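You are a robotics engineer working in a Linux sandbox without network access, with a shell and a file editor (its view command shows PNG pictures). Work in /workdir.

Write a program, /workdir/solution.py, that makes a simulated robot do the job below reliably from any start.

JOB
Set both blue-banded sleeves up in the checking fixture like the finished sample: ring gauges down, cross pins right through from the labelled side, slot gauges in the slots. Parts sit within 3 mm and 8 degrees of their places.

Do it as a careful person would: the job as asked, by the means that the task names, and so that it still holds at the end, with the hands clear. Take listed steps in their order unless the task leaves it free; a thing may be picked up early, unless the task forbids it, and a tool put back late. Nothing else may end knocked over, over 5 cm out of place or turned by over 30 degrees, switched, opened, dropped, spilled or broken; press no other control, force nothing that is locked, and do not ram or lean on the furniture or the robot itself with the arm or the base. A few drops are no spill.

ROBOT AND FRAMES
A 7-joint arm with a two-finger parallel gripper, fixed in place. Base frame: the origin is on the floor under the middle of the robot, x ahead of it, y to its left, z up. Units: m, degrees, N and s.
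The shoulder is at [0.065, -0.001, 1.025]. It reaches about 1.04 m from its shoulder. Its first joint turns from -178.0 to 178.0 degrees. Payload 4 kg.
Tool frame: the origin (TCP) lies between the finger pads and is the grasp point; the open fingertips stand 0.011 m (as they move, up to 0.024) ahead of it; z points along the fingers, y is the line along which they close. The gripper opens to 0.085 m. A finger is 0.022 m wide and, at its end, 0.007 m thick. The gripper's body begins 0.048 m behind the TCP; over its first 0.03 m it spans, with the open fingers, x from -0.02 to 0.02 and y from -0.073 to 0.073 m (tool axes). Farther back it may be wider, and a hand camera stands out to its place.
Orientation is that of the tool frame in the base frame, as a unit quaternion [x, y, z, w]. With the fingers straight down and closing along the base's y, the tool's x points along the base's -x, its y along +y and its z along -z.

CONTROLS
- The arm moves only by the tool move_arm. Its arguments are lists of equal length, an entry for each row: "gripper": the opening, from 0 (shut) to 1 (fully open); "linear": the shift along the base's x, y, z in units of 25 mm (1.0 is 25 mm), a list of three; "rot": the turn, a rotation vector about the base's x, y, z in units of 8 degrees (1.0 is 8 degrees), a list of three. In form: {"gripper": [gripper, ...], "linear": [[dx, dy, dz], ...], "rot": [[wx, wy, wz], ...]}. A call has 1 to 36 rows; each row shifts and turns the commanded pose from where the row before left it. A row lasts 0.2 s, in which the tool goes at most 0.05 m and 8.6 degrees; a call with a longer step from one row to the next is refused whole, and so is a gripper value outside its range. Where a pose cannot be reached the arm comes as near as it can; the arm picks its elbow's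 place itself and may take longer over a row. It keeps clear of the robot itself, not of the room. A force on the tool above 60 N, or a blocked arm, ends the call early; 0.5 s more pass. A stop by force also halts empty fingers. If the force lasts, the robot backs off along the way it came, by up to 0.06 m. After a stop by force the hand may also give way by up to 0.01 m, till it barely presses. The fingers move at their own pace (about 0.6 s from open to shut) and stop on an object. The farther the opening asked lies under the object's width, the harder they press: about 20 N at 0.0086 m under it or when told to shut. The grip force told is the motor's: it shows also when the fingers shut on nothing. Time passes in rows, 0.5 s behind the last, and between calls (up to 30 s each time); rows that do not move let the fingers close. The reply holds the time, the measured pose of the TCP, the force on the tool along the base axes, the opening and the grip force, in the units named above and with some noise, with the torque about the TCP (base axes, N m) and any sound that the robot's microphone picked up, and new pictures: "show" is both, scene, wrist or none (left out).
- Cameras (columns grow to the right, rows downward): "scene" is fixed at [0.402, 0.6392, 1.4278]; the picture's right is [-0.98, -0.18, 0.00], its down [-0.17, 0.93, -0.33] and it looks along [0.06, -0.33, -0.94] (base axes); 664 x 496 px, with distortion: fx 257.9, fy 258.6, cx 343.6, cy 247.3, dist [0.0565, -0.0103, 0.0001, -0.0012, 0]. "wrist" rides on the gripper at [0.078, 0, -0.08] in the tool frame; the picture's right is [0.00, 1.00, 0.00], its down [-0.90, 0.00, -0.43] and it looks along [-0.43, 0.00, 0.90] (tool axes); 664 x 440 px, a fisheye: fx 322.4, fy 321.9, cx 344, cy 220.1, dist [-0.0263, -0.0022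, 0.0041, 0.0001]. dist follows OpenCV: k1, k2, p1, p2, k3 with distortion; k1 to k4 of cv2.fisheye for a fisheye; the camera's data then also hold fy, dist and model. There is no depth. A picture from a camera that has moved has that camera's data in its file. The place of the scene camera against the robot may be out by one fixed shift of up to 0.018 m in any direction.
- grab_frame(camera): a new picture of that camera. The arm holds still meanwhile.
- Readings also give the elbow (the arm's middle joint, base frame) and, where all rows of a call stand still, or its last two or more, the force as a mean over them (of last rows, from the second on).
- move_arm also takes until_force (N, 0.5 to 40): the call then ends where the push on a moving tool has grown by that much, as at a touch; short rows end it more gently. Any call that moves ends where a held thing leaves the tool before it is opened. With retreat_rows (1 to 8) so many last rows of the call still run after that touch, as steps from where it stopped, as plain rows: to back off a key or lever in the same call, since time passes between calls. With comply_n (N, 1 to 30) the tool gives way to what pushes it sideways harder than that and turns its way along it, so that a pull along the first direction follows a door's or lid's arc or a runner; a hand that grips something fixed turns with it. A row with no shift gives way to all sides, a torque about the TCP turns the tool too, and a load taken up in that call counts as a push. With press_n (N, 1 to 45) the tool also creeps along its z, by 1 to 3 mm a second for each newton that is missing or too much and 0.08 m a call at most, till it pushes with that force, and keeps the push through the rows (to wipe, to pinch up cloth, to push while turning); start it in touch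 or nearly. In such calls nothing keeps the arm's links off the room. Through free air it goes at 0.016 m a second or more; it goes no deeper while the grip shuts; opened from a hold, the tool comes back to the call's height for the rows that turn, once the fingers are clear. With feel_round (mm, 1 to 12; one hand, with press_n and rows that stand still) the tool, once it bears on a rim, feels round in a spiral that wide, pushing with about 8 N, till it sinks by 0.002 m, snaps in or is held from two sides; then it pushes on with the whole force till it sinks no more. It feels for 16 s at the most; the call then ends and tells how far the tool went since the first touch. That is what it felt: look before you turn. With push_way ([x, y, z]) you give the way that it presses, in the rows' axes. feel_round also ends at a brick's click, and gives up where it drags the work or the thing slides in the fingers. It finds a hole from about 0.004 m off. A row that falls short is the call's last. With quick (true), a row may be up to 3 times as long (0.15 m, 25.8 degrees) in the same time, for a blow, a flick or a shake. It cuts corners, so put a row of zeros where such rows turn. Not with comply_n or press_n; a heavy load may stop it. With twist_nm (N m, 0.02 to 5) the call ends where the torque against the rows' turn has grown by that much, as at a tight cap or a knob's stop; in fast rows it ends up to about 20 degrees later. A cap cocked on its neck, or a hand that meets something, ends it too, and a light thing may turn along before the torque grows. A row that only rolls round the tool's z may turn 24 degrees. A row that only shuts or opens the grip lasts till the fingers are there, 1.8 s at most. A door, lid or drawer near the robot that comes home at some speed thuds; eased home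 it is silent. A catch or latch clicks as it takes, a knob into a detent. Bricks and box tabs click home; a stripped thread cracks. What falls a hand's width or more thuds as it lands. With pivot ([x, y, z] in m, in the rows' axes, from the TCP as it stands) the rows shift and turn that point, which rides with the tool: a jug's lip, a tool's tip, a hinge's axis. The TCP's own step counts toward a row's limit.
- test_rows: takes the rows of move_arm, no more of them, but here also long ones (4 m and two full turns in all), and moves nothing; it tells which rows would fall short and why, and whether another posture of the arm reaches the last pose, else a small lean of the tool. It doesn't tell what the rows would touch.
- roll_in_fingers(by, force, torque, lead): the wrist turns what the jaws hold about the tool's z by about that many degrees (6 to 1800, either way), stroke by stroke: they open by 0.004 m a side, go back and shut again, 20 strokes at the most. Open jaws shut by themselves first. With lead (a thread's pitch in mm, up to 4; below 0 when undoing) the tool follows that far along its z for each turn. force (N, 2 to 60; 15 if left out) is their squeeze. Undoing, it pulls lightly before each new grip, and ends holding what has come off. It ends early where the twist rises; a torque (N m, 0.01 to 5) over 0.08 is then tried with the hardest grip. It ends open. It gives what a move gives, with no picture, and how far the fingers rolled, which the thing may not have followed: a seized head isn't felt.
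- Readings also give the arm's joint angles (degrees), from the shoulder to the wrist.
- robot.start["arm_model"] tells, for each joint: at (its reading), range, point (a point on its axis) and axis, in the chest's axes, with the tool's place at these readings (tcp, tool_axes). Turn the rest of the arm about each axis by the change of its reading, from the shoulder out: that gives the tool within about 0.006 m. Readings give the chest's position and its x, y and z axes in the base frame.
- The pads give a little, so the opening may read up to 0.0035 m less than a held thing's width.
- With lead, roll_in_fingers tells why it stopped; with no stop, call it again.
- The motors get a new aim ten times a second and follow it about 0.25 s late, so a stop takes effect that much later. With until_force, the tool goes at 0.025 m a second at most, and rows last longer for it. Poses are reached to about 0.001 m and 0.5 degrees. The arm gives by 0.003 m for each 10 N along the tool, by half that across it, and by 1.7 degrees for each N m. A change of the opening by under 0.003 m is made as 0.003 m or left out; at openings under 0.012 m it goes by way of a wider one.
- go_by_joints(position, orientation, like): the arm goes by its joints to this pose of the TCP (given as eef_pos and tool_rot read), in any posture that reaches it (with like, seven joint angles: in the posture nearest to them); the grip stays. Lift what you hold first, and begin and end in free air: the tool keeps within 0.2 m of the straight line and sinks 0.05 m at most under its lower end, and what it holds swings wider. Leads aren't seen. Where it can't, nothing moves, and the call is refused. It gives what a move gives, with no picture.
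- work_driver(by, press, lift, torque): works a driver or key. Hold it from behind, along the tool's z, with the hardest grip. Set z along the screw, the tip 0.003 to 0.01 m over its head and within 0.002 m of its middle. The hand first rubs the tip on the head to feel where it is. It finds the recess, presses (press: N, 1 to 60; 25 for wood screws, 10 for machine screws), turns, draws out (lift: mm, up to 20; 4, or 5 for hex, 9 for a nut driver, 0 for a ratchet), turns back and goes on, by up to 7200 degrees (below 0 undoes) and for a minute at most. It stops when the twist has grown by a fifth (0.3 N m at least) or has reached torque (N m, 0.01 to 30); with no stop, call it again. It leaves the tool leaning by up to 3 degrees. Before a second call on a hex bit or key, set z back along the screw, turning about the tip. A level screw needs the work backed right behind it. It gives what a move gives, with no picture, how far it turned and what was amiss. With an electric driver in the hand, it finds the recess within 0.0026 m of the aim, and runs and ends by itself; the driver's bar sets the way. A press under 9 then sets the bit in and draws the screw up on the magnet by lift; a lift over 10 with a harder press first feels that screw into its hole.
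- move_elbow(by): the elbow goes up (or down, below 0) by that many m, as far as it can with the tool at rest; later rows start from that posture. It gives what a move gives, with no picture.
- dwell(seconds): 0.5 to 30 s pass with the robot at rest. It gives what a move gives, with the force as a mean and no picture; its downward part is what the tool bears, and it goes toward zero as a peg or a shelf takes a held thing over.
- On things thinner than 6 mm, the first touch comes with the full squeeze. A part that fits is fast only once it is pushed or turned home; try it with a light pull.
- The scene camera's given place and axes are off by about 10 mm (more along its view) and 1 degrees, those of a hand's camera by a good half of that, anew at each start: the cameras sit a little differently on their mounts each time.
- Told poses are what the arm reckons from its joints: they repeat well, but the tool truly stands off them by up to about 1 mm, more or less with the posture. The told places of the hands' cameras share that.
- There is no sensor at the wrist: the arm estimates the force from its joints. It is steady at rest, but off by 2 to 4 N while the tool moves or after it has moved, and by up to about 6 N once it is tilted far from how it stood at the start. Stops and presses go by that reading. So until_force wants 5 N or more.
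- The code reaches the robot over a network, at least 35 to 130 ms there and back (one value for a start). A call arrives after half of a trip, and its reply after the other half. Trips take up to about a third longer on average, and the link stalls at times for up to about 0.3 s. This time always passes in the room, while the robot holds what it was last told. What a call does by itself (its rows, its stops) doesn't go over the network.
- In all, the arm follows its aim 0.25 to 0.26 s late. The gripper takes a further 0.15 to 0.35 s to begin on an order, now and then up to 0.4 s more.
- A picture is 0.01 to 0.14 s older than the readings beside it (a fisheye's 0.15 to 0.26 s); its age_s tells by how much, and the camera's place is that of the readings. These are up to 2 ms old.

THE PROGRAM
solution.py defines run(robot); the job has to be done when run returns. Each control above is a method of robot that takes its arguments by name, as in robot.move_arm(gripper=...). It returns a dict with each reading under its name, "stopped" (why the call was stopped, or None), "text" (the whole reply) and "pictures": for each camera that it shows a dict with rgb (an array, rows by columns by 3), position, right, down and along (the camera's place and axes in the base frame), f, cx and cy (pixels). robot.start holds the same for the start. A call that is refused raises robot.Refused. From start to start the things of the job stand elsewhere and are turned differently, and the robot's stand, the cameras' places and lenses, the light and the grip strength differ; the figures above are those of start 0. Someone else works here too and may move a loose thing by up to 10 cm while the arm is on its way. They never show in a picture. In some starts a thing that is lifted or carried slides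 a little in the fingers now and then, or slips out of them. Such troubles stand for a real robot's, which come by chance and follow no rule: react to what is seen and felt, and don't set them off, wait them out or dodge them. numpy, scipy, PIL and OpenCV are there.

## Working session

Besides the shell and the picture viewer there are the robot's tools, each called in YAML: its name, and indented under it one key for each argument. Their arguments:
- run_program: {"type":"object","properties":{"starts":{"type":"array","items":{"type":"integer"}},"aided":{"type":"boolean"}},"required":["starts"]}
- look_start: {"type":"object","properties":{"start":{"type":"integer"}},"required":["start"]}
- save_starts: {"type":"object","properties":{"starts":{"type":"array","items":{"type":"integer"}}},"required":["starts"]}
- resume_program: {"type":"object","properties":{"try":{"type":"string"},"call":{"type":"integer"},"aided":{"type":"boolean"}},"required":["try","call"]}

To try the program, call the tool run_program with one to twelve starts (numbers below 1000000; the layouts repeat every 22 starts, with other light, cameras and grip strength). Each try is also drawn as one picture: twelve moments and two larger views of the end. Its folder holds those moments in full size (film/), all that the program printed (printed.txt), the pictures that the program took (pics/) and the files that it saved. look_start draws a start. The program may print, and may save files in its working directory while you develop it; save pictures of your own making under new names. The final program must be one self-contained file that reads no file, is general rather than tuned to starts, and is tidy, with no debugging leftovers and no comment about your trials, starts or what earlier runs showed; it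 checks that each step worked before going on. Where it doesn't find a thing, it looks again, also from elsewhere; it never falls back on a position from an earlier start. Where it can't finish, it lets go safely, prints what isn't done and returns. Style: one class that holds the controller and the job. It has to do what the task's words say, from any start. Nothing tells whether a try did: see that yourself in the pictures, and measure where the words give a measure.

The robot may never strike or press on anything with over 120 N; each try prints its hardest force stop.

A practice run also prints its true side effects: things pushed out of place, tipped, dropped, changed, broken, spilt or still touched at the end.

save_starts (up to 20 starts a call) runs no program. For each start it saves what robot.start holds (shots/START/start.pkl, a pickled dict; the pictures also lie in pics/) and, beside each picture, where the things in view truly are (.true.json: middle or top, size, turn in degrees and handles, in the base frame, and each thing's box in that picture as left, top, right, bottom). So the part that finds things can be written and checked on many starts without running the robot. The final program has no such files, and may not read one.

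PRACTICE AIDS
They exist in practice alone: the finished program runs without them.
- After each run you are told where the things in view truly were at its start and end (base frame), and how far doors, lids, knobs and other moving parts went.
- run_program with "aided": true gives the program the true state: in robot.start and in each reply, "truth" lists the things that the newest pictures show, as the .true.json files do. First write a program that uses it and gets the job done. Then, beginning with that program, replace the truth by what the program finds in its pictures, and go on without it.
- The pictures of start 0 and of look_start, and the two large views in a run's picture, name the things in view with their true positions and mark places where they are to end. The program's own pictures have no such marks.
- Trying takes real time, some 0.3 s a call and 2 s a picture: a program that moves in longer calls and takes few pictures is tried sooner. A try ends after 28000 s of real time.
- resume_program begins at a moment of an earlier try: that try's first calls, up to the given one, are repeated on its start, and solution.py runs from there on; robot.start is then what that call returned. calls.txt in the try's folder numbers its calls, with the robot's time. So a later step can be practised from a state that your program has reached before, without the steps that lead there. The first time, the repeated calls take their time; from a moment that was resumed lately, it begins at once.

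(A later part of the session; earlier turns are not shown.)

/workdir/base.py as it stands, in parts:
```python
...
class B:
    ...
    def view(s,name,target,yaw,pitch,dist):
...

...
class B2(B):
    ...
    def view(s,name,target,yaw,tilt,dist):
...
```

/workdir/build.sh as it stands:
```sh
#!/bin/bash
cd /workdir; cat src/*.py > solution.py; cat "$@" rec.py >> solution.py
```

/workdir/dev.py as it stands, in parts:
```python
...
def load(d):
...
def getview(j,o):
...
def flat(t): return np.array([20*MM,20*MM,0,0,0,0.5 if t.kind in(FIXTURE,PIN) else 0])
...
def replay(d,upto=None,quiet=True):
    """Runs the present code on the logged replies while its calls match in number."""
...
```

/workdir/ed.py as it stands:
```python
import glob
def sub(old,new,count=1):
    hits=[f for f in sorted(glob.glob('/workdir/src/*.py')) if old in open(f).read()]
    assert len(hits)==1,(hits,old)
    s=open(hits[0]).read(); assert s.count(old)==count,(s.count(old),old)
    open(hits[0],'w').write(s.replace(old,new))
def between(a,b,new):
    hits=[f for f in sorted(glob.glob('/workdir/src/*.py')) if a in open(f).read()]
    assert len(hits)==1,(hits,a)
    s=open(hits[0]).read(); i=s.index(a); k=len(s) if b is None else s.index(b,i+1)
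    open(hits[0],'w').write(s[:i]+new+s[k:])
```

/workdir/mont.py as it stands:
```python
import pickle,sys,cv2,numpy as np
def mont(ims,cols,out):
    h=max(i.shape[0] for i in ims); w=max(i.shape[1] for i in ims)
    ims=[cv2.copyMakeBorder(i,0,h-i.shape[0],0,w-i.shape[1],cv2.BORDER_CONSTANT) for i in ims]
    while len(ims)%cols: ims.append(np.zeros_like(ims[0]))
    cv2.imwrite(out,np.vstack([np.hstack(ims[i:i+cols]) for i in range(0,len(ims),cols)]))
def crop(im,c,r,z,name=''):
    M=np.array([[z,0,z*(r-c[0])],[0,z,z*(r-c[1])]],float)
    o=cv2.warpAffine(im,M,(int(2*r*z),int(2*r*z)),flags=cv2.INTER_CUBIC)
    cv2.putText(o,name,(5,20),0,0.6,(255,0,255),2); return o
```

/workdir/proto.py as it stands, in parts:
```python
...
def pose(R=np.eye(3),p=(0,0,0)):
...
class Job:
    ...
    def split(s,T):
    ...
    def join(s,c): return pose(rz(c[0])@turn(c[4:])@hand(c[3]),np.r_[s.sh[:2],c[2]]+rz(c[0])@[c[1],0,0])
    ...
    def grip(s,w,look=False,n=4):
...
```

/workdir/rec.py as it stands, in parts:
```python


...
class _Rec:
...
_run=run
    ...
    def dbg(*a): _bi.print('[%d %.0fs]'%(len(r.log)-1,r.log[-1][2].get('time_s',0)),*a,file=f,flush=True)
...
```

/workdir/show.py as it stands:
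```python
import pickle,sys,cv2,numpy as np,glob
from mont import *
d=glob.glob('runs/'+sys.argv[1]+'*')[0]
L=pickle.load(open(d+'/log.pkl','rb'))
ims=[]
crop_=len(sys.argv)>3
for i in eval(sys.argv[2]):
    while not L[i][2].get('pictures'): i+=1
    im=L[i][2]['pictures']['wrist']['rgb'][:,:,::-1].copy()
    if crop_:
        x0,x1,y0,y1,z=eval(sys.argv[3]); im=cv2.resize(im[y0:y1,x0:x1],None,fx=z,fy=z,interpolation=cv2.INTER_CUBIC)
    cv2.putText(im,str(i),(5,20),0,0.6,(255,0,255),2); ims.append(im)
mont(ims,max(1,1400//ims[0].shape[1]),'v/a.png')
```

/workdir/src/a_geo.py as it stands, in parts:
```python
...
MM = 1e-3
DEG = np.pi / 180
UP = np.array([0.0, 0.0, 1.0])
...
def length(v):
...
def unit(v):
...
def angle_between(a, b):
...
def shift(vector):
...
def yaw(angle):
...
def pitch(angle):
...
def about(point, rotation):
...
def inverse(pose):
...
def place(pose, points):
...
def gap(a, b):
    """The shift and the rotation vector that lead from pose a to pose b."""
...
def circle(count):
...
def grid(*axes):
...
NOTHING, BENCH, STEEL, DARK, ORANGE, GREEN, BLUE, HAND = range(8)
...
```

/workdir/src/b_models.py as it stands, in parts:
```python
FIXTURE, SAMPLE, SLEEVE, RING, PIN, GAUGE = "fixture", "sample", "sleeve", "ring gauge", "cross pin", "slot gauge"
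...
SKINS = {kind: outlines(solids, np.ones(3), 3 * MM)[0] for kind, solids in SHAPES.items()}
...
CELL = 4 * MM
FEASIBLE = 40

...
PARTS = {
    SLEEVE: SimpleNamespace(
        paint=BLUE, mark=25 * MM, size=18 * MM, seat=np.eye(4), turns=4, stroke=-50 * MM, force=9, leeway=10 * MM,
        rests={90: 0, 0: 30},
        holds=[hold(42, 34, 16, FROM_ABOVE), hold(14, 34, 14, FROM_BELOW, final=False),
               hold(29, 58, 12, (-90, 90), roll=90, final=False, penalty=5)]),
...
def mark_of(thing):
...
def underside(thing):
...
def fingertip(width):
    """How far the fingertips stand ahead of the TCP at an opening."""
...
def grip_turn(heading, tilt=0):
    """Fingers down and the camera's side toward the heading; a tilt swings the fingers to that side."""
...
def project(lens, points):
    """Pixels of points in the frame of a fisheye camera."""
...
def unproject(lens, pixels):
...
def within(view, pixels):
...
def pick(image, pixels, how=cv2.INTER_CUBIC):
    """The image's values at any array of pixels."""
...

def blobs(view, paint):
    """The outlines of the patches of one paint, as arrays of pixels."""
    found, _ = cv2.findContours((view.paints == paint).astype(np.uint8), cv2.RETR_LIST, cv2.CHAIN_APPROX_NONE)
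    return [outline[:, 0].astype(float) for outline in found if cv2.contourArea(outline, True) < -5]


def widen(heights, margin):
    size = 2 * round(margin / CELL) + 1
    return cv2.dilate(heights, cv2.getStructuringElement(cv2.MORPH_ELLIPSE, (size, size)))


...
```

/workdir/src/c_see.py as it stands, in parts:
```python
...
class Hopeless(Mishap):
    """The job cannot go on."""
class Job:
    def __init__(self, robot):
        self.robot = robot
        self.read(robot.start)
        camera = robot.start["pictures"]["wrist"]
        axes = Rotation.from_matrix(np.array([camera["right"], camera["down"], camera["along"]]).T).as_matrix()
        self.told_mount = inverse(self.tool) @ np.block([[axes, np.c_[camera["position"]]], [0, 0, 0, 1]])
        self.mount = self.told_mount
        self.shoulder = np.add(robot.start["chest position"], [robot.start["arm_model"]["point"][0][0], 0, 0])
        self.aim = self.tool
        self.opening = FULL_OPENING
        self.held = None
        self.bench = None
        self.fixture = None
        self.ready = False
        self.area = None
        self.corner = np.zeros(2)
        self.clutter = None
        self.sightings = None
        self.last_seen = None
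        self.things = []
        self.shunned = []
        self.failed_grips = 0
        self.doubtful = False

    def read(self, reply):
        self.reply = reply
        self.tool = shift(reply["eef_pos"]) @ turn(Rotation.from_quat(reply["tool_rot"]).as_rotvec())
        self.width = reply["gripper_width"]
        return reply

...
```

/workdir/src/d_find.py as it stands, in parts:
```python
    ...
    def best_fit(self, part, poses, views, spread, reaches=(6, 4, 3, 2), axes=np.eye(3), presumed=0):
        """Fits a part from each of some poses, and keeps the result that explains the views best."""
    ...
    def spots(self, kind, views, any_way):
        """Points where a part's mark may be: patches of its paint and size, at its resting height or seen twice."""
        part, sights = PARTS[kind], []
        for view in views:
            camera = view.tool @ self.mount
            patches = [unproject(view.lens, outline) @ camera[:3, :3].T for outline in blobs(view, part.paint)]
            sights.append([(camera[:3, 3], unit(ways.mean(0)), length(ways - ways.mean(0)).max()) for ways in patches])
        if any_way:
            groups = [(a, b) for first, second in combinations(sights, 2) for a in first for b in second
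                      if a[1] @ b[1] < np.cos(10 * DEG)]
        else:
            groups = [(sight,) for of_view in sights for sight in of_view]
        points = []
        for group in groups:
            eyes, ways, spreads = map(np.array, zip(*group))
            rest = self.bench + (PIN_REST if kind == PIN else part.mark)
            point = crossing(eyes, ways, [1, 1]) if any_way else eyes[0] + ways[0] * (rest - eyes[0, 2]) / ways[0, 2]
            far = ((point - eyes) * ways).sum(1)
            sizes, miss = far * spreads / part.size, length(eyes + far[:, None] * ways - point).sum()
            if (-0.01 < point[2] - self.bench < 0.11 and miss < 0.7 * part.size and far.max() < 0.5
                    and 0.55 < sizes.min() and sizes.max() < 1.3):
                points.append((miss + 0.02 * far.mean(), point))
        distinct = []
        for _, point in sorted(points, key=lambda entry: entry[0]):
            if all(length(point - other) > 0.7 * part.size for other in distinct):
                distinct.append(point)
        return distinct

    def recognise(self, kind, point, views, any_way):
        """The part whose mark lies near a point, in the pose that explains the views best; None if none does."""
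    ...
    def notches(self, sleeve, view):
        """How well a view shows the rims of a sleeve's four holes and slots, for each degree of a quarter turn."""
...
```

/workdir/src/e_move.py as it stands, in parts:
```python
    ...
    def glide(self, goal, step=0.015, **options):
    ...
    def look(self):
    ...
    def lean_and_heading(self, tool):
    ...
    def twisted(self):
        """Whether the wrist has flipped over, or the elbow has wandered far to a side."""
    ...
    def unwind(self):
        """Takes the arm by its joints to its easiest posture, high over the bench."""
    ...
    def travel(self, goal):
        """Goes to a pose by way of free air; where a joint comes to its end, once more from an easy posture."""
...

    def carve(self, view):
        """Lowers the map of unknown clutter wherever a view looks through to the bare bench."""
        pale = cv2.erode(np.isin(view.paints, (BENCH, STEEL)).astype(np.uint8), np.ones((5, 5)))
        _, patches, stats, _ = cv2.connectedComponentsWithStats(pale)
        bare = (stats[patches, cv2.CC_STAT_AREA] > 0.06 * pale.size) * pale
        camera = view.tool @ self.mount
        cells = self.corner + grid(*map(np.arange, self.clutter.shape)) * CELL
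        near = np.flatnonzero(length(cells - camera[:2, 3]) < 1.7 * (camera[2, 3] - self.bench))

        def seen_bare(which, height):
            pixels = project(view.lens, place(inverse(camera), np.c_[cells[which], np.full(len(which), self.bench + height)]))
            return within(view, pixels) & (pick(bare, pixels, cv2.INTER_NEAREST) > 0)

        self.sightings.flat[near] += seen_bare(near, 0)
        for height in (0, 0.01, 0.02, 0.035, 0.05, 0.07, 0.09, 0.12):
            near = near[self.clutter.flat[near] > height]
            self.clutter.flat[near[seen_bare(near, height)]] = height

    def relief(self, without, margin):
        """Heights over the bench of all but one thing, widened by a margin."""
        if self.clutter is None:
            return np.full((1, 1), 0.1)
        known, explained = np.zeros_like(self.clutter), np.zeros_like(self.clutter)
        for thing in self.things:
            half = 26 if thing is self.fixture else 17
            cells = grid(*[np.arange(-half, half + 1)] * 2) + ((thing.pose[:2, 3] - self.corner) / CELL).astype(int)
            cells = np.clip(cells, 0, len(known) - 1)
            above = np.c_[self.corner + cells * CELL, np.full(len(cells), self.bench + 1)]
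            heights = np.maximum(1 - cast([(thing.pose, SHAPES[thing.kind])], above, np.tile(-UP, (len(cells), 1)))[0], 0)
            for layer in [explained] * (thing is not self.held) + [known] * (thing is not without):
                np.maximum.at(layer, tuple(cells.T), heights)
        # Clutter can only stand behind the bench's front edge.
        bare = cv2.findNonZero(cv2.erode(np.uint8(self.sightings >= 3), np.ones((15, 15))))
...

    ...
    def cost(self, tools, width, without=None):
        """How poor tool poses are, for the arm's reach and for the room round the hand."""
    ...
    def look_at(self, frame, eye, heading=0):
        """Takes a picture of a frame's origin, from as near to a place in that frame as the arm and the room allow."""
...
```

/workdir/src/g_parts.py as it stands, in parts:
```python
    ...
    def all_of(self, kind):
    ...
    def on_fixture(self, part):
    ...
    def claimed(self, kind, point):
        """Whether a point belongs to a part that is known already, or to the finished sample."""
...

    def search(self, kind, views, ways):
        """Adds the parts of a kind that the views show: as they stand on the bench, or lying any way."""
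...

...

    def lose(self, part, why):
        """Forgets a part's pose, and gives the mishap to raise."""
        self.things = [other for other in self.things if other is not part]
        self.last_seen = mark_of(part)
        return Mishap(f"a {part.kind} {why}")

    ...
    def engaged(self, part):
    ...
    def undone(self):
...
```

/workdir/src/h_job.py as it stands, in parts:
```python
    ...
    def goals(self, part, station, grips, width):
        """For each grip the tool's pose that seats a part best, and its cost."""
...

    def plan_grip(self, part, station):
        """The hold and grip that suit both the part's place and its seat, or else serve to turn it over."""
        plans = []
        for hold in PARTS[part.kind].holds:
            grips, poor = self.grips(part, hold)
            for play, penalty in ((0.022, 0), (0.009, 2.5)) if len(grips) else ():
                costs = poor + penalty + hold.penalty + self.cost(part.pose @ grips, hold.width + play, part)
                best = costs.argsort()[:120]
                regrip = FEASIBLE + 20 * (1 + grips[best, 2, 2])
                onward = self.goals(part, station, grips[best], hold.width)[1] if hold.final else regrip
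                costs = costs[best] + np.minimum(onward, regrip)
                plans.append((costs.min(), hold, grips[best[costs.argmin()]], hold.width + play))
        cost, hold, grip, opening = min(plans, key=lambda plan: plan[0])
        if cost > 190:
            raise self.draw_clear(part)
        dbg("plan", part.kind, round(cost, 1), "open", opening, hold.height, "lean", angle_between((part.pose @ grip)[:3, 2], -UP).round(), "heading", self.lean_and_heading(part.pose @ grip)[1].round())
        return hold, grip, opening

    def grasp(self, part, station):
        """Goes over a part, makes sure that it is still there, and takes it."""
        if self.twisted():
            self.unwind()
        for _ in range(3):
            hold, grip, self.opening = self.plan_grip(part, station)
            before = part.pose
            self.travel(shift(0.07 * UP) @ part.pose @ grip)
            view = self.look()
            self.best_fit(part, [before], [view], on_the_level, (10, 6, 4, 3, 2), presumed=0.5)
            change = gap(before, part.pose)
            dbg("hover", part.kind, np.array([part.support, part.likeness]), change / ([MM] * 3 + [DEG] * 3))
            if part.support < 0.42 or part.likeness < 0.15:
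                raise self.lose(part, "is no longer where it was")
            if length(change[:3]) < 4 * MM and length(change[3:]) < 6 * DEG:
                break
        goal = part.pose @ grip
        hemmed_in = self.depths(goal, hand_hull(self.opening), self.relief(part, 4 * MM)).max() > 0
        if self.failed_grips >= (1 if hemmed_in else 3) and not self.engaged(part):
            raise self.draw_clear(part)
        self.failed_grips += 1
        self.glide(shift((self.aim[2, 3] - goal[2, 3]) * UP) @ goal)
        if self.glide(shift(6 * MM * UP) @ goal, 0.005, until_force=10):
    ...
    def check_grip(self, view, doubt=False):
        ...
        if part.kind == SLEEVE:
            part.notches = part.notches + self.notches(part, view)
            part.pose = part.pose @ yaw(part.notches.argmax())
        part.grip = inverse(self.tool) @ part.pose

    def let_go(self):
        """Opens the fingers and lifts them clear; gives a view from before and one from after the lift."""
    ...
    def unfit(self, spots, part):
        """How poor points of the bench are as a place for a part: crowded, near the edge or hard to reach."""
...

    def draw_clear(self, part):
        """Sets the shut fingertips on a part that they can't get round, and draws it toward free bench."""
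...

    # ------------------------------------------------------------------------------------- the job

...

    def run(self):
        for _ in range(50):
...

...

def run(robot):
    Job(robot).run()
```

```bash
cd /workdir; cat runs/018_start19/dbg.txt | grep -v -E "^\[22 .*find|look|cal|False" | sed -e 's/\(\.[0-9][0-9][0-9]\)[0-9]*/\1/g' -e 's/  */ /g' | cut -c1-130 | sed -n 4,62p
```

```text
[22 58s] plan sleeve 0.2 open 0.056 0.042 lean 0.0 heading 55.0
[24 72s] hover sleeve [0.69 0.55] [ 0.48 -0.12 -0. -0. 0. -0. ]
[28 79s] shut 0.034 25.8 [-0.16 -0.41 0.6 ]
[29 80s] grip sleeve [0.72 0.71] [-0.17 0.2 -0.36 -0.01 -0.33 0. ] 0.034
[31 85s] grip sleeve [0.82 0.76] [-0.12 0.19 -0.43 0. -0.33 -0. ] 0.034
[31 85s] track 549 0.828 [-0.22 -0.06 -0.08]
[35 94s] pushed [0.64 0.81 0.43] [0.4, -1.1, 4.5]
[36 95s] track 590 0.814 [ 0.37 -0.64 -0.07]
[36 95s] grip sleeve [0.75 0.71] [ -0.32 0.23 -0.4 0.15 -0.47 -67. ] 0.034
[36 95s] short 0.404
[39 102s] grip sleeve [0.83 0.76] [-0.3 0.17 -0.48 0.02 -0.68 0. ] 0.034
[39 102s] track 549 0.815 [-0.13 0.16 0.08]
[41 110s] grip sleeve [0.83 0.75] [ -0.29 0.19 -0.47 0.23 -0.47 -67. ] 0.034
[41 110s] track 558 0.810 [-0.05 -0.17 -0.04]
[43 113s] grip sleeve [0.84 0.72] [-0.2 0.16 -0.45 0.02 -0.49 -0. ] 0.034
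[43 113s] track 554 0.815 [0.12 0.32 0.21]
[45 117s] grip sleeve [0.84 0.76] [-0.13 0.19 -0.58 0.02 -0.46 -0. ] 0.034
[45 117s] track 564 0.813 [ 0.16 -0.21 -0.26]
[47 124s] pushed [0.25 0.3 0.78] [0.9, -0.9, 2.9]
[48 124s] track 591 0.815 [-0.12 -0.32 -0.01]
[48 124s] grip sleeve [0.74 0.71] [ -0.41 0.18 -0.43 0.26 -0.56 -67. ] 0.034
[48 124s] short 0.637
[51 132s] grip sleeve [0.83 0.74] [-0.22 0.17 -0.58 -0. -0.59 -0. ] 0.034
[51 132s] track 550 0.815 [-0.05 0.41 0.07]
[53 135s] grip sleeve [0.83 0.74] [-0.2 0.17 -0.6 0.01 -0.6 -0. ] 0.034
[53 135s] track 566 0.808 [ 0.04 -0.11 0.07]
[55 142s] stopped stopped in row 20: the force on the tool changed by as much as was asked; the commanded pose now lies on the row
[55 142s] pushed [-0.24 -0.58 7.3 ] [0.9, -3.2, -3.5]
[56 143s] track 570 0.808 [ 0.08 0.23 -0.19]
[56 143s] grip sleeve [0.71 0.73] [ -0.86 0.24 -0.46 0.66 -1.23 -67. ] 0.034
[56 143s] short 7.158
[59 150s] grip sleeve [0.81 0.77] [ -1.17 0.2 -0.49 2. -0.89 -133.99] 0.034
[59 150s] track 546 0.831 [ 0. -0.11 0.09]
[61 154s] grip sleeve [0.81 0.75] [ -1.38 0.27 -0.37 -2.7 -0.77 158.98] 0.034
[61 154s] track 528 0.790 [-0.31 -0.09 -0.1 ]
[63 157s] grip sleeve [0.81 0.7 ] [-1.42 0.23 -0.33 -1.55 -1.9 91.99] 0.034
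[63 157s] track 552 0.819 [0.32 0.36 0.06]
[65 161s] grip sleeve [0.82 0.75] [-1.42 0.19 -0.44 -0.4 -2.38 24.99] 0.034
[65 161s] track 548 0.822 [ 0.08 -0.26 0.01]
[65 161s] TROUBLE a sleeve could not be lined up
[67 168s] stopped stopped in row 14: the force on the tool changed by as much as was asked; the commanded pose now lies on the row
[95 211s] find sleeve [538.24 141.32 734.18] [0. 0. 1.] [0.81 0.56] True True
[95 211s] plan sleeve 0.3 open 0.056 0.042 lean 0.0 heading 2.0
[97 233s] hover sleeve [0.67 0.62] [-0.46 -0.21 -0. 0. 0. 0. ]
[101 240s] shut 0.034 26.0 [0.32 0.39 0.7 ]
[102 241s] grip sleeve [0.74 0.74] [ 0.05 0.32 -0.82 -0. -0.17 -0. ] 0.034
[104 246s] grip sleeve [0.81 0.73] [-0.01 0.28 -0.74 0. -0.18 -0. ] 0.034
[104 246s] track 550 0.825 [-0.18 0.08 -0.09]
[106 253s] pushed [-0.42 0.28 0.44] [1.6, 0.8, 4.0]
[107 254s] track 613 0.810 [-0.06 0.01 -0.01]
[107 254s] grip sleeve [0.73 0.73] [ -0.25 0.3 -0.8 0.27 -0.55 -26. ] 0.034
[107 254s] short 0.498
[110 261s] grip sleeve [0.81 0.77] [ -0.24 0.32 -0.64 0.5 -0.29 -52. ] 0.034
[110 261s] track 532 0.767 [-0.78 -0.26 0.31]
[112 268s] grip sleeve [0.81 0.77] [-0.14 0.25 -0.77 0.03 -0.58 -0. ] 0.034
[112 268s] track 553 0.828 [ 0.25 -0.28 0.14]
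[114 271s] grip sleeve [0.82 0.74] [ -0.22 0.31 -0.81 0.3 -0.57 -26. ] 0.034
[114 271s] track 554 0.826 [0.02 0.12 0.01]
[116 275s] grip sleeve [0.82 0.75] [ -0.27 0.32 -0.67 0.53 -0.35 -52. ] 0.034
```

```bash
cd /workdir; grep -E "^\[(7[4-9]|8.|9.|10[0-9]) " runs/018_start18/dbg.txt | cut -c1-150; python show.py 018_start18 "[81,83,85,87]"
```

```text
[74 182s] TROUBLE a sleeve would not go in
[76 189s] stopped stopped in row 15: the force on the tool changed by as much as was asked; the commanded pose now lies on the row's line, as far alon
[80 194s] look 2.1 [0. 0.] [ 0 25]
[82 198s] look 2.2 [0. 0.] [ 0 25]
[84 200s] look 2.3 [0. 0.] [ 0 25]
[86 203s] look 2.0 [0. 0.] [ 0 25]
[88 206s] look 2.1 [0. 0.] [ 0 25]
[90 209s] look 2.2 [0. 0.] [ 0 25]
[92 211s] look 1.9 [0. 0.] [ 0 25]
[94 216s] look 1.8 [0. 0.] [ 0 25]
[96 221s] look 1.9 [0. 0.] [ 0 25]
[98 223s] look 2.0 [0. 0.] [ 0 25]
[100 226s] look 2.1 [0. 0.] [ 0 25]
[102 229s] look 7.0 [0. 0.] [-15  35]
[104 231s] find sleeve [600.26  78.08 735.96] [ 0. -0.  1.] [0.78 0.59] True True
[104 231s] find sleeve [600.88  79.01 737.55] [ 0. -0.  1.] [0.77 0.57] True False
[104 231s] find sleeve [749.01 388.93 725.51] [0.76 0.47 0.46] [0.26 0.17] False False
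[104 231s] look 9.7 [0. 0.] [-30  25]
[107 245s] unwind [104.8, 40.2, 88.3, 96.4, -24.3, 64.5, -41.0]
[108 250s] look 5.3 [0. 0.] [ 0 35]
```

View /workdir/v/a.png

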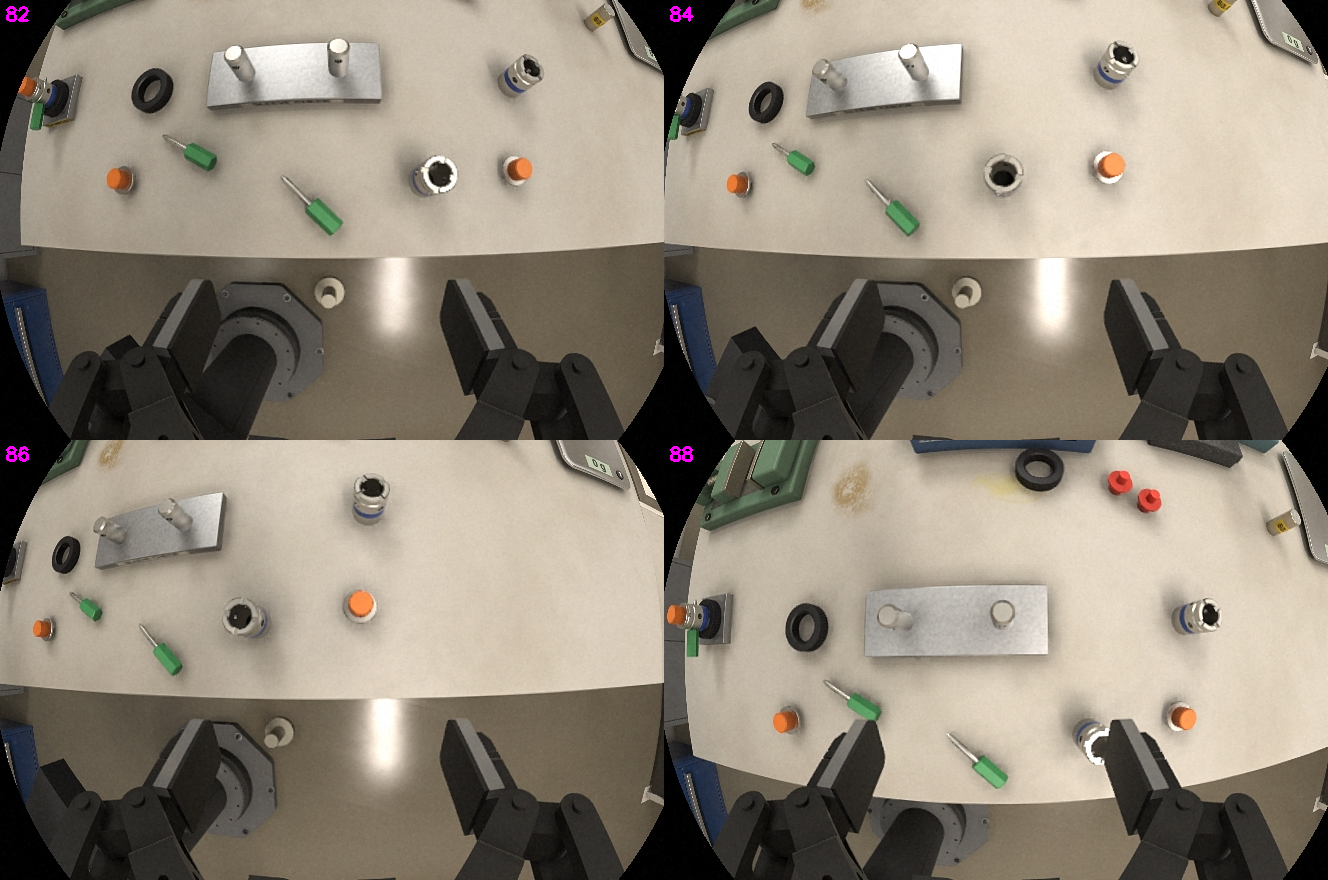

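```bash
cd /workdir; python - <<'E'
import glob,re,numpy as np
first={}
for f in sorted(glob.glob('runs/01[0-8]*/dbg.txt')):
    lines=open(f).read().split('\n'); c0=None
    for i,l in enumerate(lines):
        m=re.match(r'\[(\d+) \S+ find (.*?) \[(.*?)\] \[(.*?)\] \[(.*?)\] True True',l)
        if not m: continue
        c=int(m[1]); c0=c0 or c; s,k=map(float,m[5].split()); p=np.array(m[3].split(),float); ax=np.array(m[4].split(),float)
        if c==c0 and c<40:
            first.setdefault(m[2],[]).append((s+k,s,k,f[5:16]))
        elif s>0.45 and s+k>0.85:
            print(f[5:16],c,m[2],p.round(),ax[2].round(2),s,k)
for k,v in first.items(): print(k,len(v),[(round(a,2),b,c,d) for a,b,c,d in sorted(v) if a>0.8][:5])
E
```

```text
010_start1/ 67 sleeve [762.  51. 735.] 1.0 0.74 0.49
010_start1/ 145 cross pin [611. 232. 744.] -0.0 0.7 0.87
010_start1/ 156 cross pin [611. 232. 744.] -0.0 0.71 0.89
010_start1/ 167 cross pin [611. 231. 744.] -0.0 0.71 0.88
011_start0/ 48 ring gauge [737. 266. 735.] 1.0 0.85 0.6
011_start2/ 30 sleeve [508. 546. 735.] 1.0 0.72 0.4
011_start5/ 35 sleeve [436. 674. 735.] 1.0 0.75 0.56
012_start10 48 sleeve [332. 682. 736.] 1.0 0.74 0.43
012_start11 85 ring gauge [672. 213. 735.] 1.0 0.9 0.63
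012_start11 130 cross pin [699.  62. 743.] -0.0 0.81 0.87
012_start11 141 cross pin [699.  62. 743.] -0.0 0.75 0.88
012_start11 152 cross pin [699.  62. 743.] -0.0 0.76 0.9
012_start11 163 cross pin [699.  62. 743.] -0.0 0.74 0.89
012_start11 174 cross pin [699.  62. 743.] -0.0 0.74 0.9
012_start11 185 cross pin [699.  62. 743.] -0.0 0.77 0.89
012_start12 100 cross pin [260. 386. 744.] -0.0 0.71 0.85
012_start12 150 slot gauge [406. 471. 754.] -0.26 0.8 0.88
012_start13 36 sleeve [548. 347. 752.] -0.02 0.82 0.81
012_start13 47 sleeve [547. 346. 754.] -0.03 0.8 0.79
012_start13 66 sleeve [534. 388. 752.] 0.01 0.79 0.81
012_start13 97 sleeve [954. 115. 735.] 1.0 0.78 0.6
012_start13 129 sleeve [948. 116. 735.] 1.0 0.76 0.53
012_start13 156 sleeve [523. 409. 735.] 1.0 0.7 0.26
012_start13 252 slot gauge [419. 353. 735.] 1.0 0.75 0.88
012_start13 265 slot gauge [428. 357. 738.] 0.94 0.66 0.85
012_start13 330 slot gauge [449. 214. 735.] 1.0 0.72 0.87
012_start14 132 ring gauge [695. 273. 736.] 1.0 0.78 0.55
012_start14 199 ring gauge [711.  92. 736.] 1.0 0.92 0.74
012_start15 48 sleeve [558. 486. 735.] 1.0 0.81 0.59
012_start6/ 34 sleeve [880.  34. 739.] 1.0 0.5 0.37
012_start6/ 85 ring gauge [487. 386. 739.] 1.0 0.73 0.5
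012_start6/ 97 cross pin [434. 228. 748.] -0.0 0.63 0.51
012_start6/ 109 cross pin [622. 125. 748.] -0.0 0.48 0.43
012_start6/ 121 slot gauge [367. 365. 739.] 1.0 0.68 0.67
012_start6/ 247 slot gauge [708.  72. 739.] 1.0 0.47 0.57
012_start6/ 287 sleeve [429. 503. 739.] 1.0 0.56 0.52
012_start6/ 327 sleeve [429. 504. 739.] 1.0 0.58 0.54
012_start6/ 367 sleeve [430. 503. 739.] 1.0 0.57 0.55
012_start6/ 407 sleeve [430. 503. 739.] 1.0 0.55 0.51
012_start6/ 447 sleeve [430. 504. 739.] 1.0 0.57 0.55
012_start6/ 487 sleeve [430. 504. 739.] 1.0 0.54 0.54
012_start6/ 527 sleeve [429. 504. 739.] 1.0 0.57 0.56
012_start6/ 567 sleeve [429. 504. 739.] 1.0 0.58 0.55
012_start6/ 607 sleeve [429. 503. 739.] 1.0 0.58 0.56
012_start6/ 647 sleeve [430. 504. 739.] 1.0 0.58 0.55
012_start6/ 687 sleeve [429. 504. 739.] 1.0 0.55 0.53
012_start6/ 727 sleeve [429. 504. 739.] 1.0 0.55 0.5
012_start6/ 767 sleeve [429. 504. 739.] 1.0 0.56 0.55
012_start6/ 807 sleeve [429. 504. 739.] 1.0 0.62 0.56
012_start6/ 847 sleeve [430. 503. 739.] 1.0 0.54 0.53
012_start6/ 887 sleeve [430. 503. 739.] 1.0 0.57 0.54
012_start6/ 927 sleeve [429. 503. 739.] 1.0 0.55 0.55
012_start6/ 967 sleeve [429. 503. 739.] 1.0 0.54 0.56
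012_start6/ 1007 sleeve [429. 504. 739.] 1.0 0.56 0.55
012_start6/ 1047 sleeve [429. 504. 739.] 1.0 0.56 0.58
012_start6/ 1087 sleeve [430. 503. 739.] 1.0 0.56 0.54
012_start6/ 1127 sleeve [429. 504. 739.] 1.0 0.56 0.57
012_start7/ 58 sample [340. 538. 735.] 1.0 0.69 0.86
012_start7/ 58 sleeve [819.  47. 735.] 1.0 0.76 0.62
012_start7/ 58 sleeve [338. 419. 735.] 1.0 0.65 0.48
012_start7/ 58 ring gauge [716. 258. 735.] 1.0 0.87 0.84
012_start7/ 58 ring gauge [643. 441. 735.] 1.0 0.86 0.81
012_start7/ 58 cross pin [588. 126. 744.] 0.0 0.76 0.83
012_start7/ 58 cross pin [395. 254. 744.] 0.0 0.69 0.84
012_start7/ 58 slot gauge [430. 384. 735.] 1.0 0.77 0.88
012_start7/ 58 slot gauge [711. 145. 735.] 1.0 0.78 0.87
012_start8/ 36 sleeve [430. 472. 754.] -0.02 0.82 0.8
012_start8/ 188 slot gauge [785. 171. 735.] 1.0 0.83 0.87
018_start14 68 ring gauge [743. 534. 763.] -0.32 0.49 0.5
018_start14 111 ring gauge [740. 548. 736.] 1.0 0.57 0.37
018_start14 137 ring gauge [739. 548. 736.] 1.0 0.55 0.38
018_start14 163 ring gauge [739. 548. 736.] 1.0 0.57 0.35
018_start14 189 ring gauge [740. 548. 736.] 1.0 0.57 0.38
018_start14 215 ring gauge [740. 548. 736.] 1.0 0.57 0.37
018_start14 257 ring gauge [694. 273. 736.] 1.0 0.89 0.61
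018_start14 273 ring gauge [695. 272. 736.] 1.0 0.78 0.56
018_start14 289 ring gauge [695. 272. 736.] 1.0 0.76 0.55
018_start14 305 ring gauge [695. 272. 736.] 1.0 0.79 0.56
018_start14 317 ring gauge [662. 258. 736.] 1.0 0.92 0.6
018_start14 362 cross pin [679. -33. 744.] -0.0 0.77 0.88
018_start14 392 slot gauge [401. 204. 736.] 1.0 0.82 0.89
018_start18 104 sleeve [600.  78. 736.] 1.0 0.78 0.59
018_start19 95 sleeve [538. 141. 734.] 1.0 0.81 0.56
018_start19 146 sleeve [508. 424. 734.] 1.0 0.68 0.46
018_start19 191 sleeve [509. 424. 734.] 1.0 0.65 0.46
018_start19 240 sleeve [879.  43. 734.] 1.0 0.72 0.54
018_start19 295 sleeve [657. 191. 792.] 0.98 0.75 0.62
018_start19 309 sleeve [657. 191. 794.] 0.94 0.73 0.67
018_start19 391 cross pin [742. -75. 743.] 0.0 0.72 0.85
018_start6/ 153 slot gauge [330. 366. 754.] -0.28 0.82 0.82
018_start6/ 171 slot gauge [282. 412. 753.] -0.26 0.81 0.86
sample 29 [(1.17, 0.48, 0.69, '012_start6/'), (1.4, 0.59, 0.81, '012_start10'), (1.41, 0.57, 0.84, '012_start16'), (1.48, 0.62, 0.86, '011_start2/'), (1.49, 0.64, 0.85, '012_start11')]
sleeve 49 [(0.85, 0.42, 0.43, '012_start6/'), (0.91, 0.49, 0.42, '012_start6/'), (1.0, 0.63, 0.37, '012_start16'), (1.08, 0.71, 0.37, '018_start18'), (1.11, 0.63, 0.48, '012_start12')]
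ring gauge 50 [(0.99, 0.39, 0.6, '012_start6/'), (1.31, 0.63, 0.68, '012_start6/'), (1.4, 0.84, 0.56, '018_start14'), (1.41, 0.84, 0.57, '015_start14'), (1.45, 0.79, 0.66, '012_start11')]
cross pin 57 [(0.86, 0.35, 0.51, '012_start6/'), (0.86, 0.35, 0.51, '012_start6/'), (1.3, 0.72, 0.58, '012_start13'), (1.41, 0.67, 0.74, '012_start16'), (1.46, 0.68, 0.78, '012_start11')]
slot gauge 52 [(0.87, 0.4, 0.47, '012_start6/'), (0.98, 0.42, 0.56, '012_start6/'), (0.98, 0.42, 0.56, '012_start6/'), (1.56, 0.79, 0.77, '011_start5/'), (1.56, 0.81, 0.75, '012_start8/')]
```

```bash
cd /workdir; python - <<'E'
from ed import *
# notches
sub("""            part.notches = part.notches + self.notches(part, view)
            part.pose = part.pose @ yaw(part.notches.argmax())
""","""            notches = part.notches + self.notches(part, view)
            angle = notches.argmax()
            part.notches = np.roll(notches, -angle)
            part.pose, part.first_grip = part.pose @ yaw(angle), part.first_grip @ yaw(angle)
""")
# carve
between("    def carve(self, view):","    def relief(",'''    def carve(self, view):
        """Lowers the map of unknown clutter wherever a view looks through to the bare bench."""
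        pale = cv2.erode(np.isin(view.paints, (BENCH, STEEL)).astype(np.uint8), np.ones((5, 5)))
        patches = cv2.connectedComponents(pale)[1].astype(np.float32)
        camera = view.tool @ self.mount
        cells = self.corner + grid(*map(np.arange, self.clutter.shape)) * CELL
        near = np.flatnonzero(length(cells - camera[:2, 3]) < 1.7 * (camera[2, 3] - self.bench))

        def patch_behind(which, height):
            points = np.c_[cells[which], np.full(len(which), self.bench + height)]
            pixels = project(view.lens, place(inverse(camera), points))
            return pick(patches, pixels, cv2.INTER_NEAREST).astype(int) * within(view, pixels)

        # Other things have pale tops too: the bench is the patch that lies most where it was seen before.
        bench = 1 + np.bincount(patch_behind(near, 0), self.sightings.flat[near] + 0.1, 2)[1:].argmax()
        self.sightings.flat[near] += patch_behind(near, 0) == bench
        for height in (0, 0.01, 0.02, 0.035, 0.05, 0.07, 0.09, 0.12):
            near = near[self.clutter.flat[near] > height]
            self.clutter.flat[near[patch_behind(near, height) == bench]] = height

''')
# blobs with holes
between("def blobs(view, paint):","def widen(",'''def blobs(view, camera, paint):
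    """The way to each patch of a paint, and the angle over which it spreads. A hole stands for the ring round it."""
    outlines_found, _ = cv2.findContours((view.paints == paint).astype(np.uint8), cv2.RETR_LIST, cv2.CHAIN_APPROX_NONE)
    for outline in outlines_found:
        area = cv2.contourArea(outline, oriented=True)
        if area < -5 or (area > 30 and paint == DARK):
            ways = unproject(view.lens, outline[:, 0]) @ camera[:3, :3].T
            yield unit(ways.mean(0)), length(ways - ways.mean(0)).max() * (1 if area < 0 else 1.6)


''')
sub("""            patches = [unproject(view.lens, outline) @ camera[:3, :3].T for outline in blobs(view, part.paint)]
            sights.append([(camera[:3, 3], unit(ways.mean(0)), length(ways - ways.mean(0)).max()) for ways in patches])
""","""            sights.append([(camera[:3, 3], *blob) for blob in blobs(view, camera, part.paint)])
""")
# search
between("    def search(self, kind","    def lose(",'''    def search(self, kind, views, ways, guesses=()):
        """Adds the parts of a kind that the views show: as they stand on the bench, or lying any way."""
        finds = [self.recognise(kind, point, views, any_way) for any_way in ways
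                 for point in [*self.spots(kind, views, any_way), *guesses] if not self.claimed(kind, point)]
        for part in sorted(filter(None, finds), key=lambda part: -part.score):
            rests = abs(underside(part) - self.bench) < 5 * MM or self.on_fixture(part)
            wanted = len(self.all_of(kind)) < (1 if kind == SAMPLE else 2) and not self.claimed(kind, mark_of(part))
            dbg("find", kind, part.pose[:3, 3] / MM, part.pose[:3, 2], np.array([part.support, part.likeness]), rests, wanted)
            # Little of a standing sleeve's band shows from above.
            if rests and wanted and part.support > 0.5 and part.score > (0.92 if kind == SLEEVE else 1.08):
                if kind == RING and part.pose[2, 2] < 0:
                    part.pose = part.pose @ about(PARTS[RING].mark * UP, pitch(180))
                self.things.append(part)
                self.doubtful |= kind != SAMPLE and self.engaged(part)

    def sweep(self, frame, offsets):
        """Pictures from a row of places along a frame's x."""
        return [self.look_at(frame @ shift([x, 0.01, 0]), (0, -0.05, 0.33)) for x in offsets]

    def look_round(self, point):
        """Pictures of the bench under a point, from its left, its front and its right."""
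        frame = shift((point - self.area[:3, 3]) * [1, 1, 0]) @ self.area
        return [self.look_at(frame, eye) for eye in ((-0.15, 0.05, 0.3), (0, -0.1, 0.3), (0.15, 0.05, 0.3))]

    def hunting_views(self, guesses):
        """Sets of pictures: round the places where a part may be, then over the whole bench."""
        for point in guesses:
            yield self.look_round(point)
        for y, angle, half, count in ((0.03, 0, 0.4, 7), (0.17, 0, 0.33, 6), (-0.08, 0, 0.5, 8), (0.08, 20, 0.3, 6)):
            yield self.sweep(self.area @ shift([0, y, 0]) @ yaw(angle), np.linspace(-half, half, count))

    def hunt(self, kind):
        """Looks for one more part of a kind."""
        known, guesses = len(self.all_of(kind)), self.last_seen.pop(kind, [])
        for views in self.hunting_views(guesses):
            self.search(SAMPLE, views, [False] * (not self.all_of(SAMPLE)))
            self.search(kind, views, [False, True], guesses)
            if len(self.all_of(kind)) > known:
                return
        raise Hopeless(f"a {kind} was not found")

''')
sub("self.last_seen = mark_of(part)","self.last_seen[part.kind] = [mark_of(part)]")
sub("self.last_seen = None\n        self.things","self.last_seen = {}\n        self.things")
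# planning
between("    def plan_grip(","        self.failed_grips += 1\n",'''    def plan_grip(self, part, station):
        """The hold and grip that suit both the part's place and its seat, or else serve to turn it over."""
        plans = []
        for hold in PARTS[part.kind].holds:
            grips, poor = self.grips(part, hold)
            for play, penalty in ((0.022, 0), (0.009, 2.5)) if len(grips) else ():
                costs = poor + penalty + hold.penalty + self.cost(part.pose @ grips, hold.width + play, part)
                best = costs.argsort()[:120]
                regrip = FEASIBLE + 20 * (1 + grips[best, 2, 2])
                onward = self.goals(part, station, grips[best], hold.width)[1] if hold.final else regrip
                totals = costs[best] + np.minimum(onward, regrip)
                best = best[totals.argmin()]
                plans.append(SimpleNamespace(total=totals.min(), cost=costs[best], hold=hold, grip=grips[best],
                                             opening=hold.width + play))
        plan = min(plans, key=lambda plan: plan.total)
        dbg("plan", part.kind, round(plan.cost, 1), round(plan.total, 1), "open", plan.opening, plan.hold.height, "lean", angle_between((part.pose @ plan.grip)[:3, 2], -UP).round(), "heading", self.lean_and_heading(part.pose @ plan.grip)[1].round())
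        return plan

    def plan_drag(self, part):
        """The tool's pose that best sets the shut fingertips on top of a part, and its cost."""
        skin = place(part.pose, SKINS[part.kind])
        top = skin[skin[:, 2] > skin[:, 2].max() - 1.5 * MM].mean(0)
        angles = grid(np.arange(0, 360, 15), np.arange(-50, 51, 10))
        tools = np.array([shift(top + 0.011 * abs(np.sin(tilt * DEG)) * UP) @ grip_turn(heading, tilt)
                          for heading, tilt in angles]) @ shift(-fingertip(0) * UP)
        costs = self.cost(tools, 0, part) + 0.1 * abs(angles[:, 1])
        dbg("drag plan", costs.min(), angles[costs.argmin()])
        return tools[costs.argmin()], costs.min()

    def draw_clear(self, part, touch):
        """Presses lightly on a part that the fingers can't get round, and draws it toward free bench."""
        skin, ways = place(part.pose, SKINS[part.kind][::5]), np.c_[0.04 * circle(16), np.zeros(16)]
        way = ways[self.unfit(skin + np.multiply.outer((0.3, 0.6, 1), ways)[:, :, None], part).mean((0, 2)).argmin()]
        self.opening, self.failed_grips = 0, 0
        self.travel(shift(0.04 * UP) @ touch)
        self.glide(shift(-2 * MM * UP) @ touch, 0.003, until_force=6)
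        self.glide(shift(way) @ self.aim, 0.004, press_n=5, push_way=[0, 0, -1])
        self.glide(shift(0.04 * UP) @ self.aim)
        part.pose = shift(way) @ part.pose
        return self.lose(part, "had to be drawn clear")

    def confirm(self, part, views):
        """Measures a loose part afresh. Tells whether it lies as it was believed to."""
        before = part.pose
        self.best_fit(part, [before], views, on_the_level, (10, 6, 4, 3, 2), presumed=0.5)
        change = gap(before, part.pose)
        dbg("hover", part.kind, np.array([part.support, part.likeness]), change / ([MM] * 3 + [DEG] * 3))
        if part.support < 0.42 or part.likeness < 0.15:
            raise self.lose(part, "is no longer where it was")
        return length(change[:3]) < 4 * MM and length(change[3:]) < 6 * DEG

    def approach(self, part, station):
        """Goes over a part and makes sure that it is still there. Gives the plan for its grip."""
        if self.twisted():
            self.unwind()
        for _ in range(3):
            plan = self.plan_grip(part, station)
            if plan.cost + 6 * self.failed_grips > CRAMPED and not self.engaged(part):
                # Space that no view has looked through counts as taken, so more views may make room.
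                self.confirm(part, self.look_round(mark_of(part)))
                plan, (touch, cost) = self.plan_grip(part, station), self.plan_drag(part)
                if cost < min(plan.cost + 6 * self.failed_grips - 16, IMPOSSIBLE):
                    raise self.draw_clear(part, touch)
            if plan.cost > IMPOSSIBLE:
                raise Hopeless(f"a {part.kind} lies out of the hand's reach")
            self.opening = plan.opening
            self.travel(shift(0.07 * UP) @ part.pose @ plan.grip)
            if self.confirm(part, [self.look()]):
                return plan
        raise self.lose(part, "does not lie still")

    def grasp(self, part, station):
        """Takes a part, and gives the hold by which it did."""
        plan = self.approach(part, station)
        hold, goal = plan.hold, part.pose @ plan.grip
''')
between("    def draw_clear(self, part):","    # ------------------------------------------------------------------------------------- the job","")
sub("FEASIBLE = 40","CRAMPED, FEASIBLE, IMPOSSIBLE = 10, 40, 150")
E
grep -n "draw_clear\|last_seen" src/*.py; python - <<'E'
import json,glob
seen={}
for f in glob.glob('/workdir/shots/*/pics/*.true.json'):
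    d=json.load(open(f))
    for u in (d if isinstance(d,list) else d.get('things',[])):
        seen.setdefault(u['name'],(u.get('centre'),u.get('size')))
for k,v in seen.items(): print(k,v)
E
```

```text
src/c_see.py:77:        self.last_seen = {}
src/g_parts.py:49:        known, guesses = len(self.all_of(kind)), self.last_seen.pop(kind, [])
src/g_parts.py:60:        self.last_seen[part.kind] = [mark_of(part)]
src/h_job.py:59:    def draw_clear(self, part, touch):
src/h_job.py:92:                    raise self.draw_clear(part, touch)
ring gauge ([0.466, 0.553, 0.744], [0.056, 0.056, 0.018])
blue-banded sleeve ([0.318, 0.611, 0.764], [0.034, 0.034, 0.058])
cross pin ([0.475, 0.325, 0.743], [0.02, 0.078, 0.017])
slot gauge ([0.315, 0.474, 0.75], [0.034, 0.034, 0.031])
checking fixture ([0.551, 0.439, 0.768], [0.19, 0.07, 0.066])
bore plug ([0.81, 0.386, 0.753], [0.03, 0.03, 0.036])
glued sample ([0.333, 0.672, 0.784], [0.07, 0.088, 0.098])
pulse button ([0.822, 0.246, 0.81], None)
vice jaw ([0.472, 0.574, 0.784], None)
setting master ([0.56, -0.04, 0.765], [0.025, 0.025, 0.06])
comparator head ([0.763, 0.1, 0.922], None)
comparator power button ([0.742, -0.006, 0.79], None)
comparator zero button ([0.742, -0.062, 0.79], None)
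demagnetiser power switch ([0.73, 0.292, 0.816], None)
```

```bash
cd /workdir; python - <<'E'
from ed import *
sub("""            if self.confirm(part, [self.look()]):
                return plan
        raise self.lose(part, "does not lie still")
""","""            if self.confirm(part, [self.look()]):
                break
        return plan
""")
between("    def run(self):","def run(robot):",'''    def attempt(self, action):
        """Gives what an action gives, or reports the trouble that ended it."""
        try:
            return action()
        except Hopeless as trouble:
            print(f"Giving up: {trouble}.")
            return True
        except (Mishap, self.robot.Refused, ArithmeticError, ValueError, cv2.error) as trouble:
            print(f"Trouble: {trouble}.")
            dbg("TROUBLE", trouble if isinstance(trouble, Mishap) else __import__("traceback").format_exc())
            return False

    def lower_and_let_go(self):
        if self.held:
            self.glide(shift((self.bench - self.aim[2, 3]) * UP) @ self.aim, 0.004, until_force=6)
            self.let_go()

    def run(self):
        for _ in range(60):
            if self.attempt(self.step):
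                break
        for action in (self.free_hand, self.lower_and_let_go, self.rise):
            self.attempt(action)
        missing = [f"{station} {kind}" for kind, station in self.undone()]
        print(f"Not done: {', '.join(missing)}." if missing else "Both sleeves are set up.")


''')
E
./build.sh; python - <<'E'
from dev import *
import dev
ims=[]
for d in ['018_start14','018_start19','017_start6']:
    j,L=replay(d,22); print([(t.kind,(t.pose[:2,3]/MM).round()) for t in j.things], j.doubtful)
    a=j.clutter
    ims.append(cv2.resize(cv2.applyColorMap(np.uint8(np.clip(a/0.16,0,1)*255),cv2.COLORMAP_JET)[40:310,40:310][::-1,::-1],(440,440),interpolation=cv2.INTER_NEAREST))
    if d=='018_start14':
        for i,(n,kw,o) in enumerate(L):
            if i>22 and o.get('pictures') and o['gripper_width']>0.06: j.carve(getview(j,o))
        a=j.clutter
        ims.append(cv2.resize(cv2.applyColorMap(np.uint8(np.clip(a/0.16,0,1)*255),cv2.COLORMAP_JET)[40:310,40:310][::-1,::-1],(440,440),interpolation=cv2.INTER_NEAREST))
mont(ims[:3],3,'v/a.png')
E
```

```text
[('fixture', array([551., 156.])), ('sample', array([303., 432.])), ('sleeve', array([294., 321.])), ('sleeve', array([633.,  21.])), ('ring gauge', array([711.,  91.])), ('ring gauge', array([695., 273.])), ('cross pin', array([667., -51.])), ('cross pin', array([431., 105.])), ('slot gauge', array([741., -62.])), ('slot gauge', array([287., 221.]))] False
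[('fixture', array([621., 226.])), ('sample', array([374., 502.])), ('sleeve', array([905.,  20.])), ('sleeve', array([475., 423.])), ('ring gauge', array([744.,  63.])), ('ring gauge', array([629., 373.])), ('cross pin', array([691.,  -6.])), ('cross pin', array([479., 249.])), ('slot gauge', array([419., 353.])), ('slot gauge', array([856., -72.]))] False
[('fixture', array([587., 263.])), ('sample', array([339., 538.])), ('sleeve', array([877.,  33.])), ('sleeve', array([422., 493.])), ('ring gauge', array([728., 263.])), ('ring gauge', array([489., 373.])), ('cross pin', array([617., 113.])), ('cross pin', array([440., 217.])), ('slot gauge', array([368., 349.])), ('slot gauge', array([702.,  71.]))] False
```

View /workdir/v/a.png

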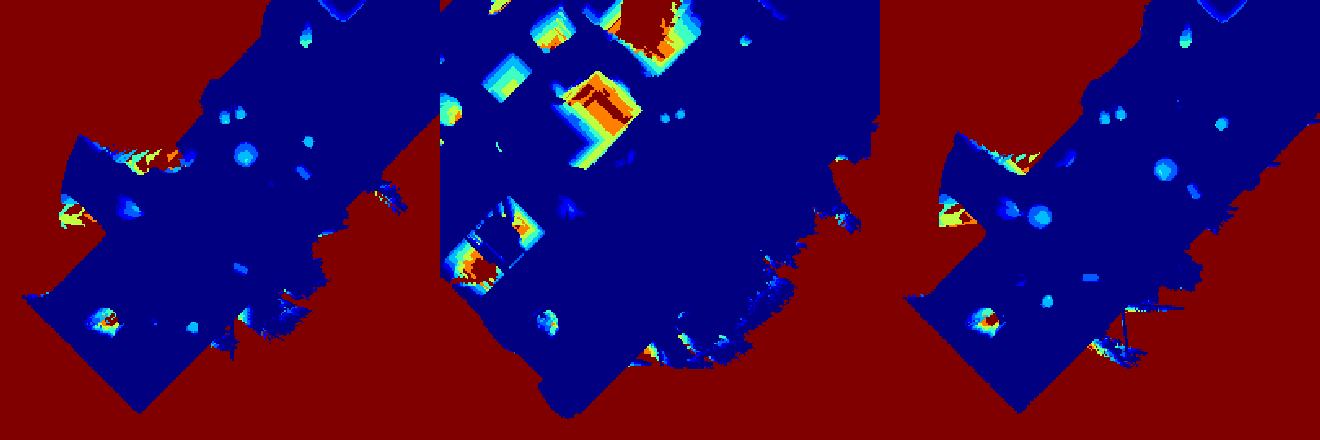

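```bash
cd /workdir; python - <<'E'
from dev import *
j,L=replay('018_start14',22)
ims=[]
cells=j.corner+grid(*map(np.arange,j.clutter.shape))*CELL
loc=place(inverse(j.area),np.c_[cells,np.full(len(cells),j.bench)])
dem=((abs(loc[:,0]-0.07)<0.07)&(abs(loc[:,1]-0.27)<0.04)).reshape(j.clutter.shape)
vice=(length(cells-[.472,.574])<0.05).reshape(j.clutter.shape)
for i,(n,kw,o) in enumerate(L):
    if i>22 and o.get('pictures') and o['gripper_width']>0.06:
        a=(j.clutter[dem]<0.03).mean(),(j.clutter[vice]<0.02).mean(); v=getview(j,o); j.carve(v); b=(j.clutter[dem]<0.03).mean(),(j.clutter[vice]<0.02).mean()
        if b[0]>a[0]+0.03 or b[1]>a[1]+0.05:
            print(i,a,b,(v.tool@j.mount)[:3,3])
            pale=cv2.erode(np.isin(v.paints,(BENCH,STEEL)).astype(np.uint8),np.ones((5,5)))
            im=v.rgb[:,:,::-1].copy(); n_,p,st,_=cv2.connectedComponentsWithStats(pale); k=1+st[1:,4].argmax()
            m=im.copy(); m[p==k]=m[p==k]*0.6+np.array([0,0,100]); m[(p==k)&(v.paints==STEEL)]=(255,0,0); ims+=[m]
mont(ims[:4],2,'v/a.png')
E
```

```text
89 (np.float64(0.0), np.float64(0.0)) (np.float64(0.0), np.float64(0.41020408163265304)) [0.64 0.57 1.07]
101 (np.float64(0.0), np.float64(0.41020408163265304)) (np.float64(0.0), np.float64(0.47551020408163264)) [0.4  0.47 1.07]
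103 (np.float64(0.0), np.float64(0.47551020408163264)) (np.float64(0.0), np.float64(0.5571428571428572)) [0.5  0.38 1.07]
109 (np.float64(0.0), np.float64(0.5571428571428572)) (np.float64(0.06714285714285714), np.float64(0.5571428571428572)) [0.78 0.1  1.07]
115 (np.float64(0.06714285714285714), np.float64(0.5571428571428572)) (np.float64(0.06714285714285714), np.float64(0.6204081632653061)) [0.65 0.58 1.07]
```

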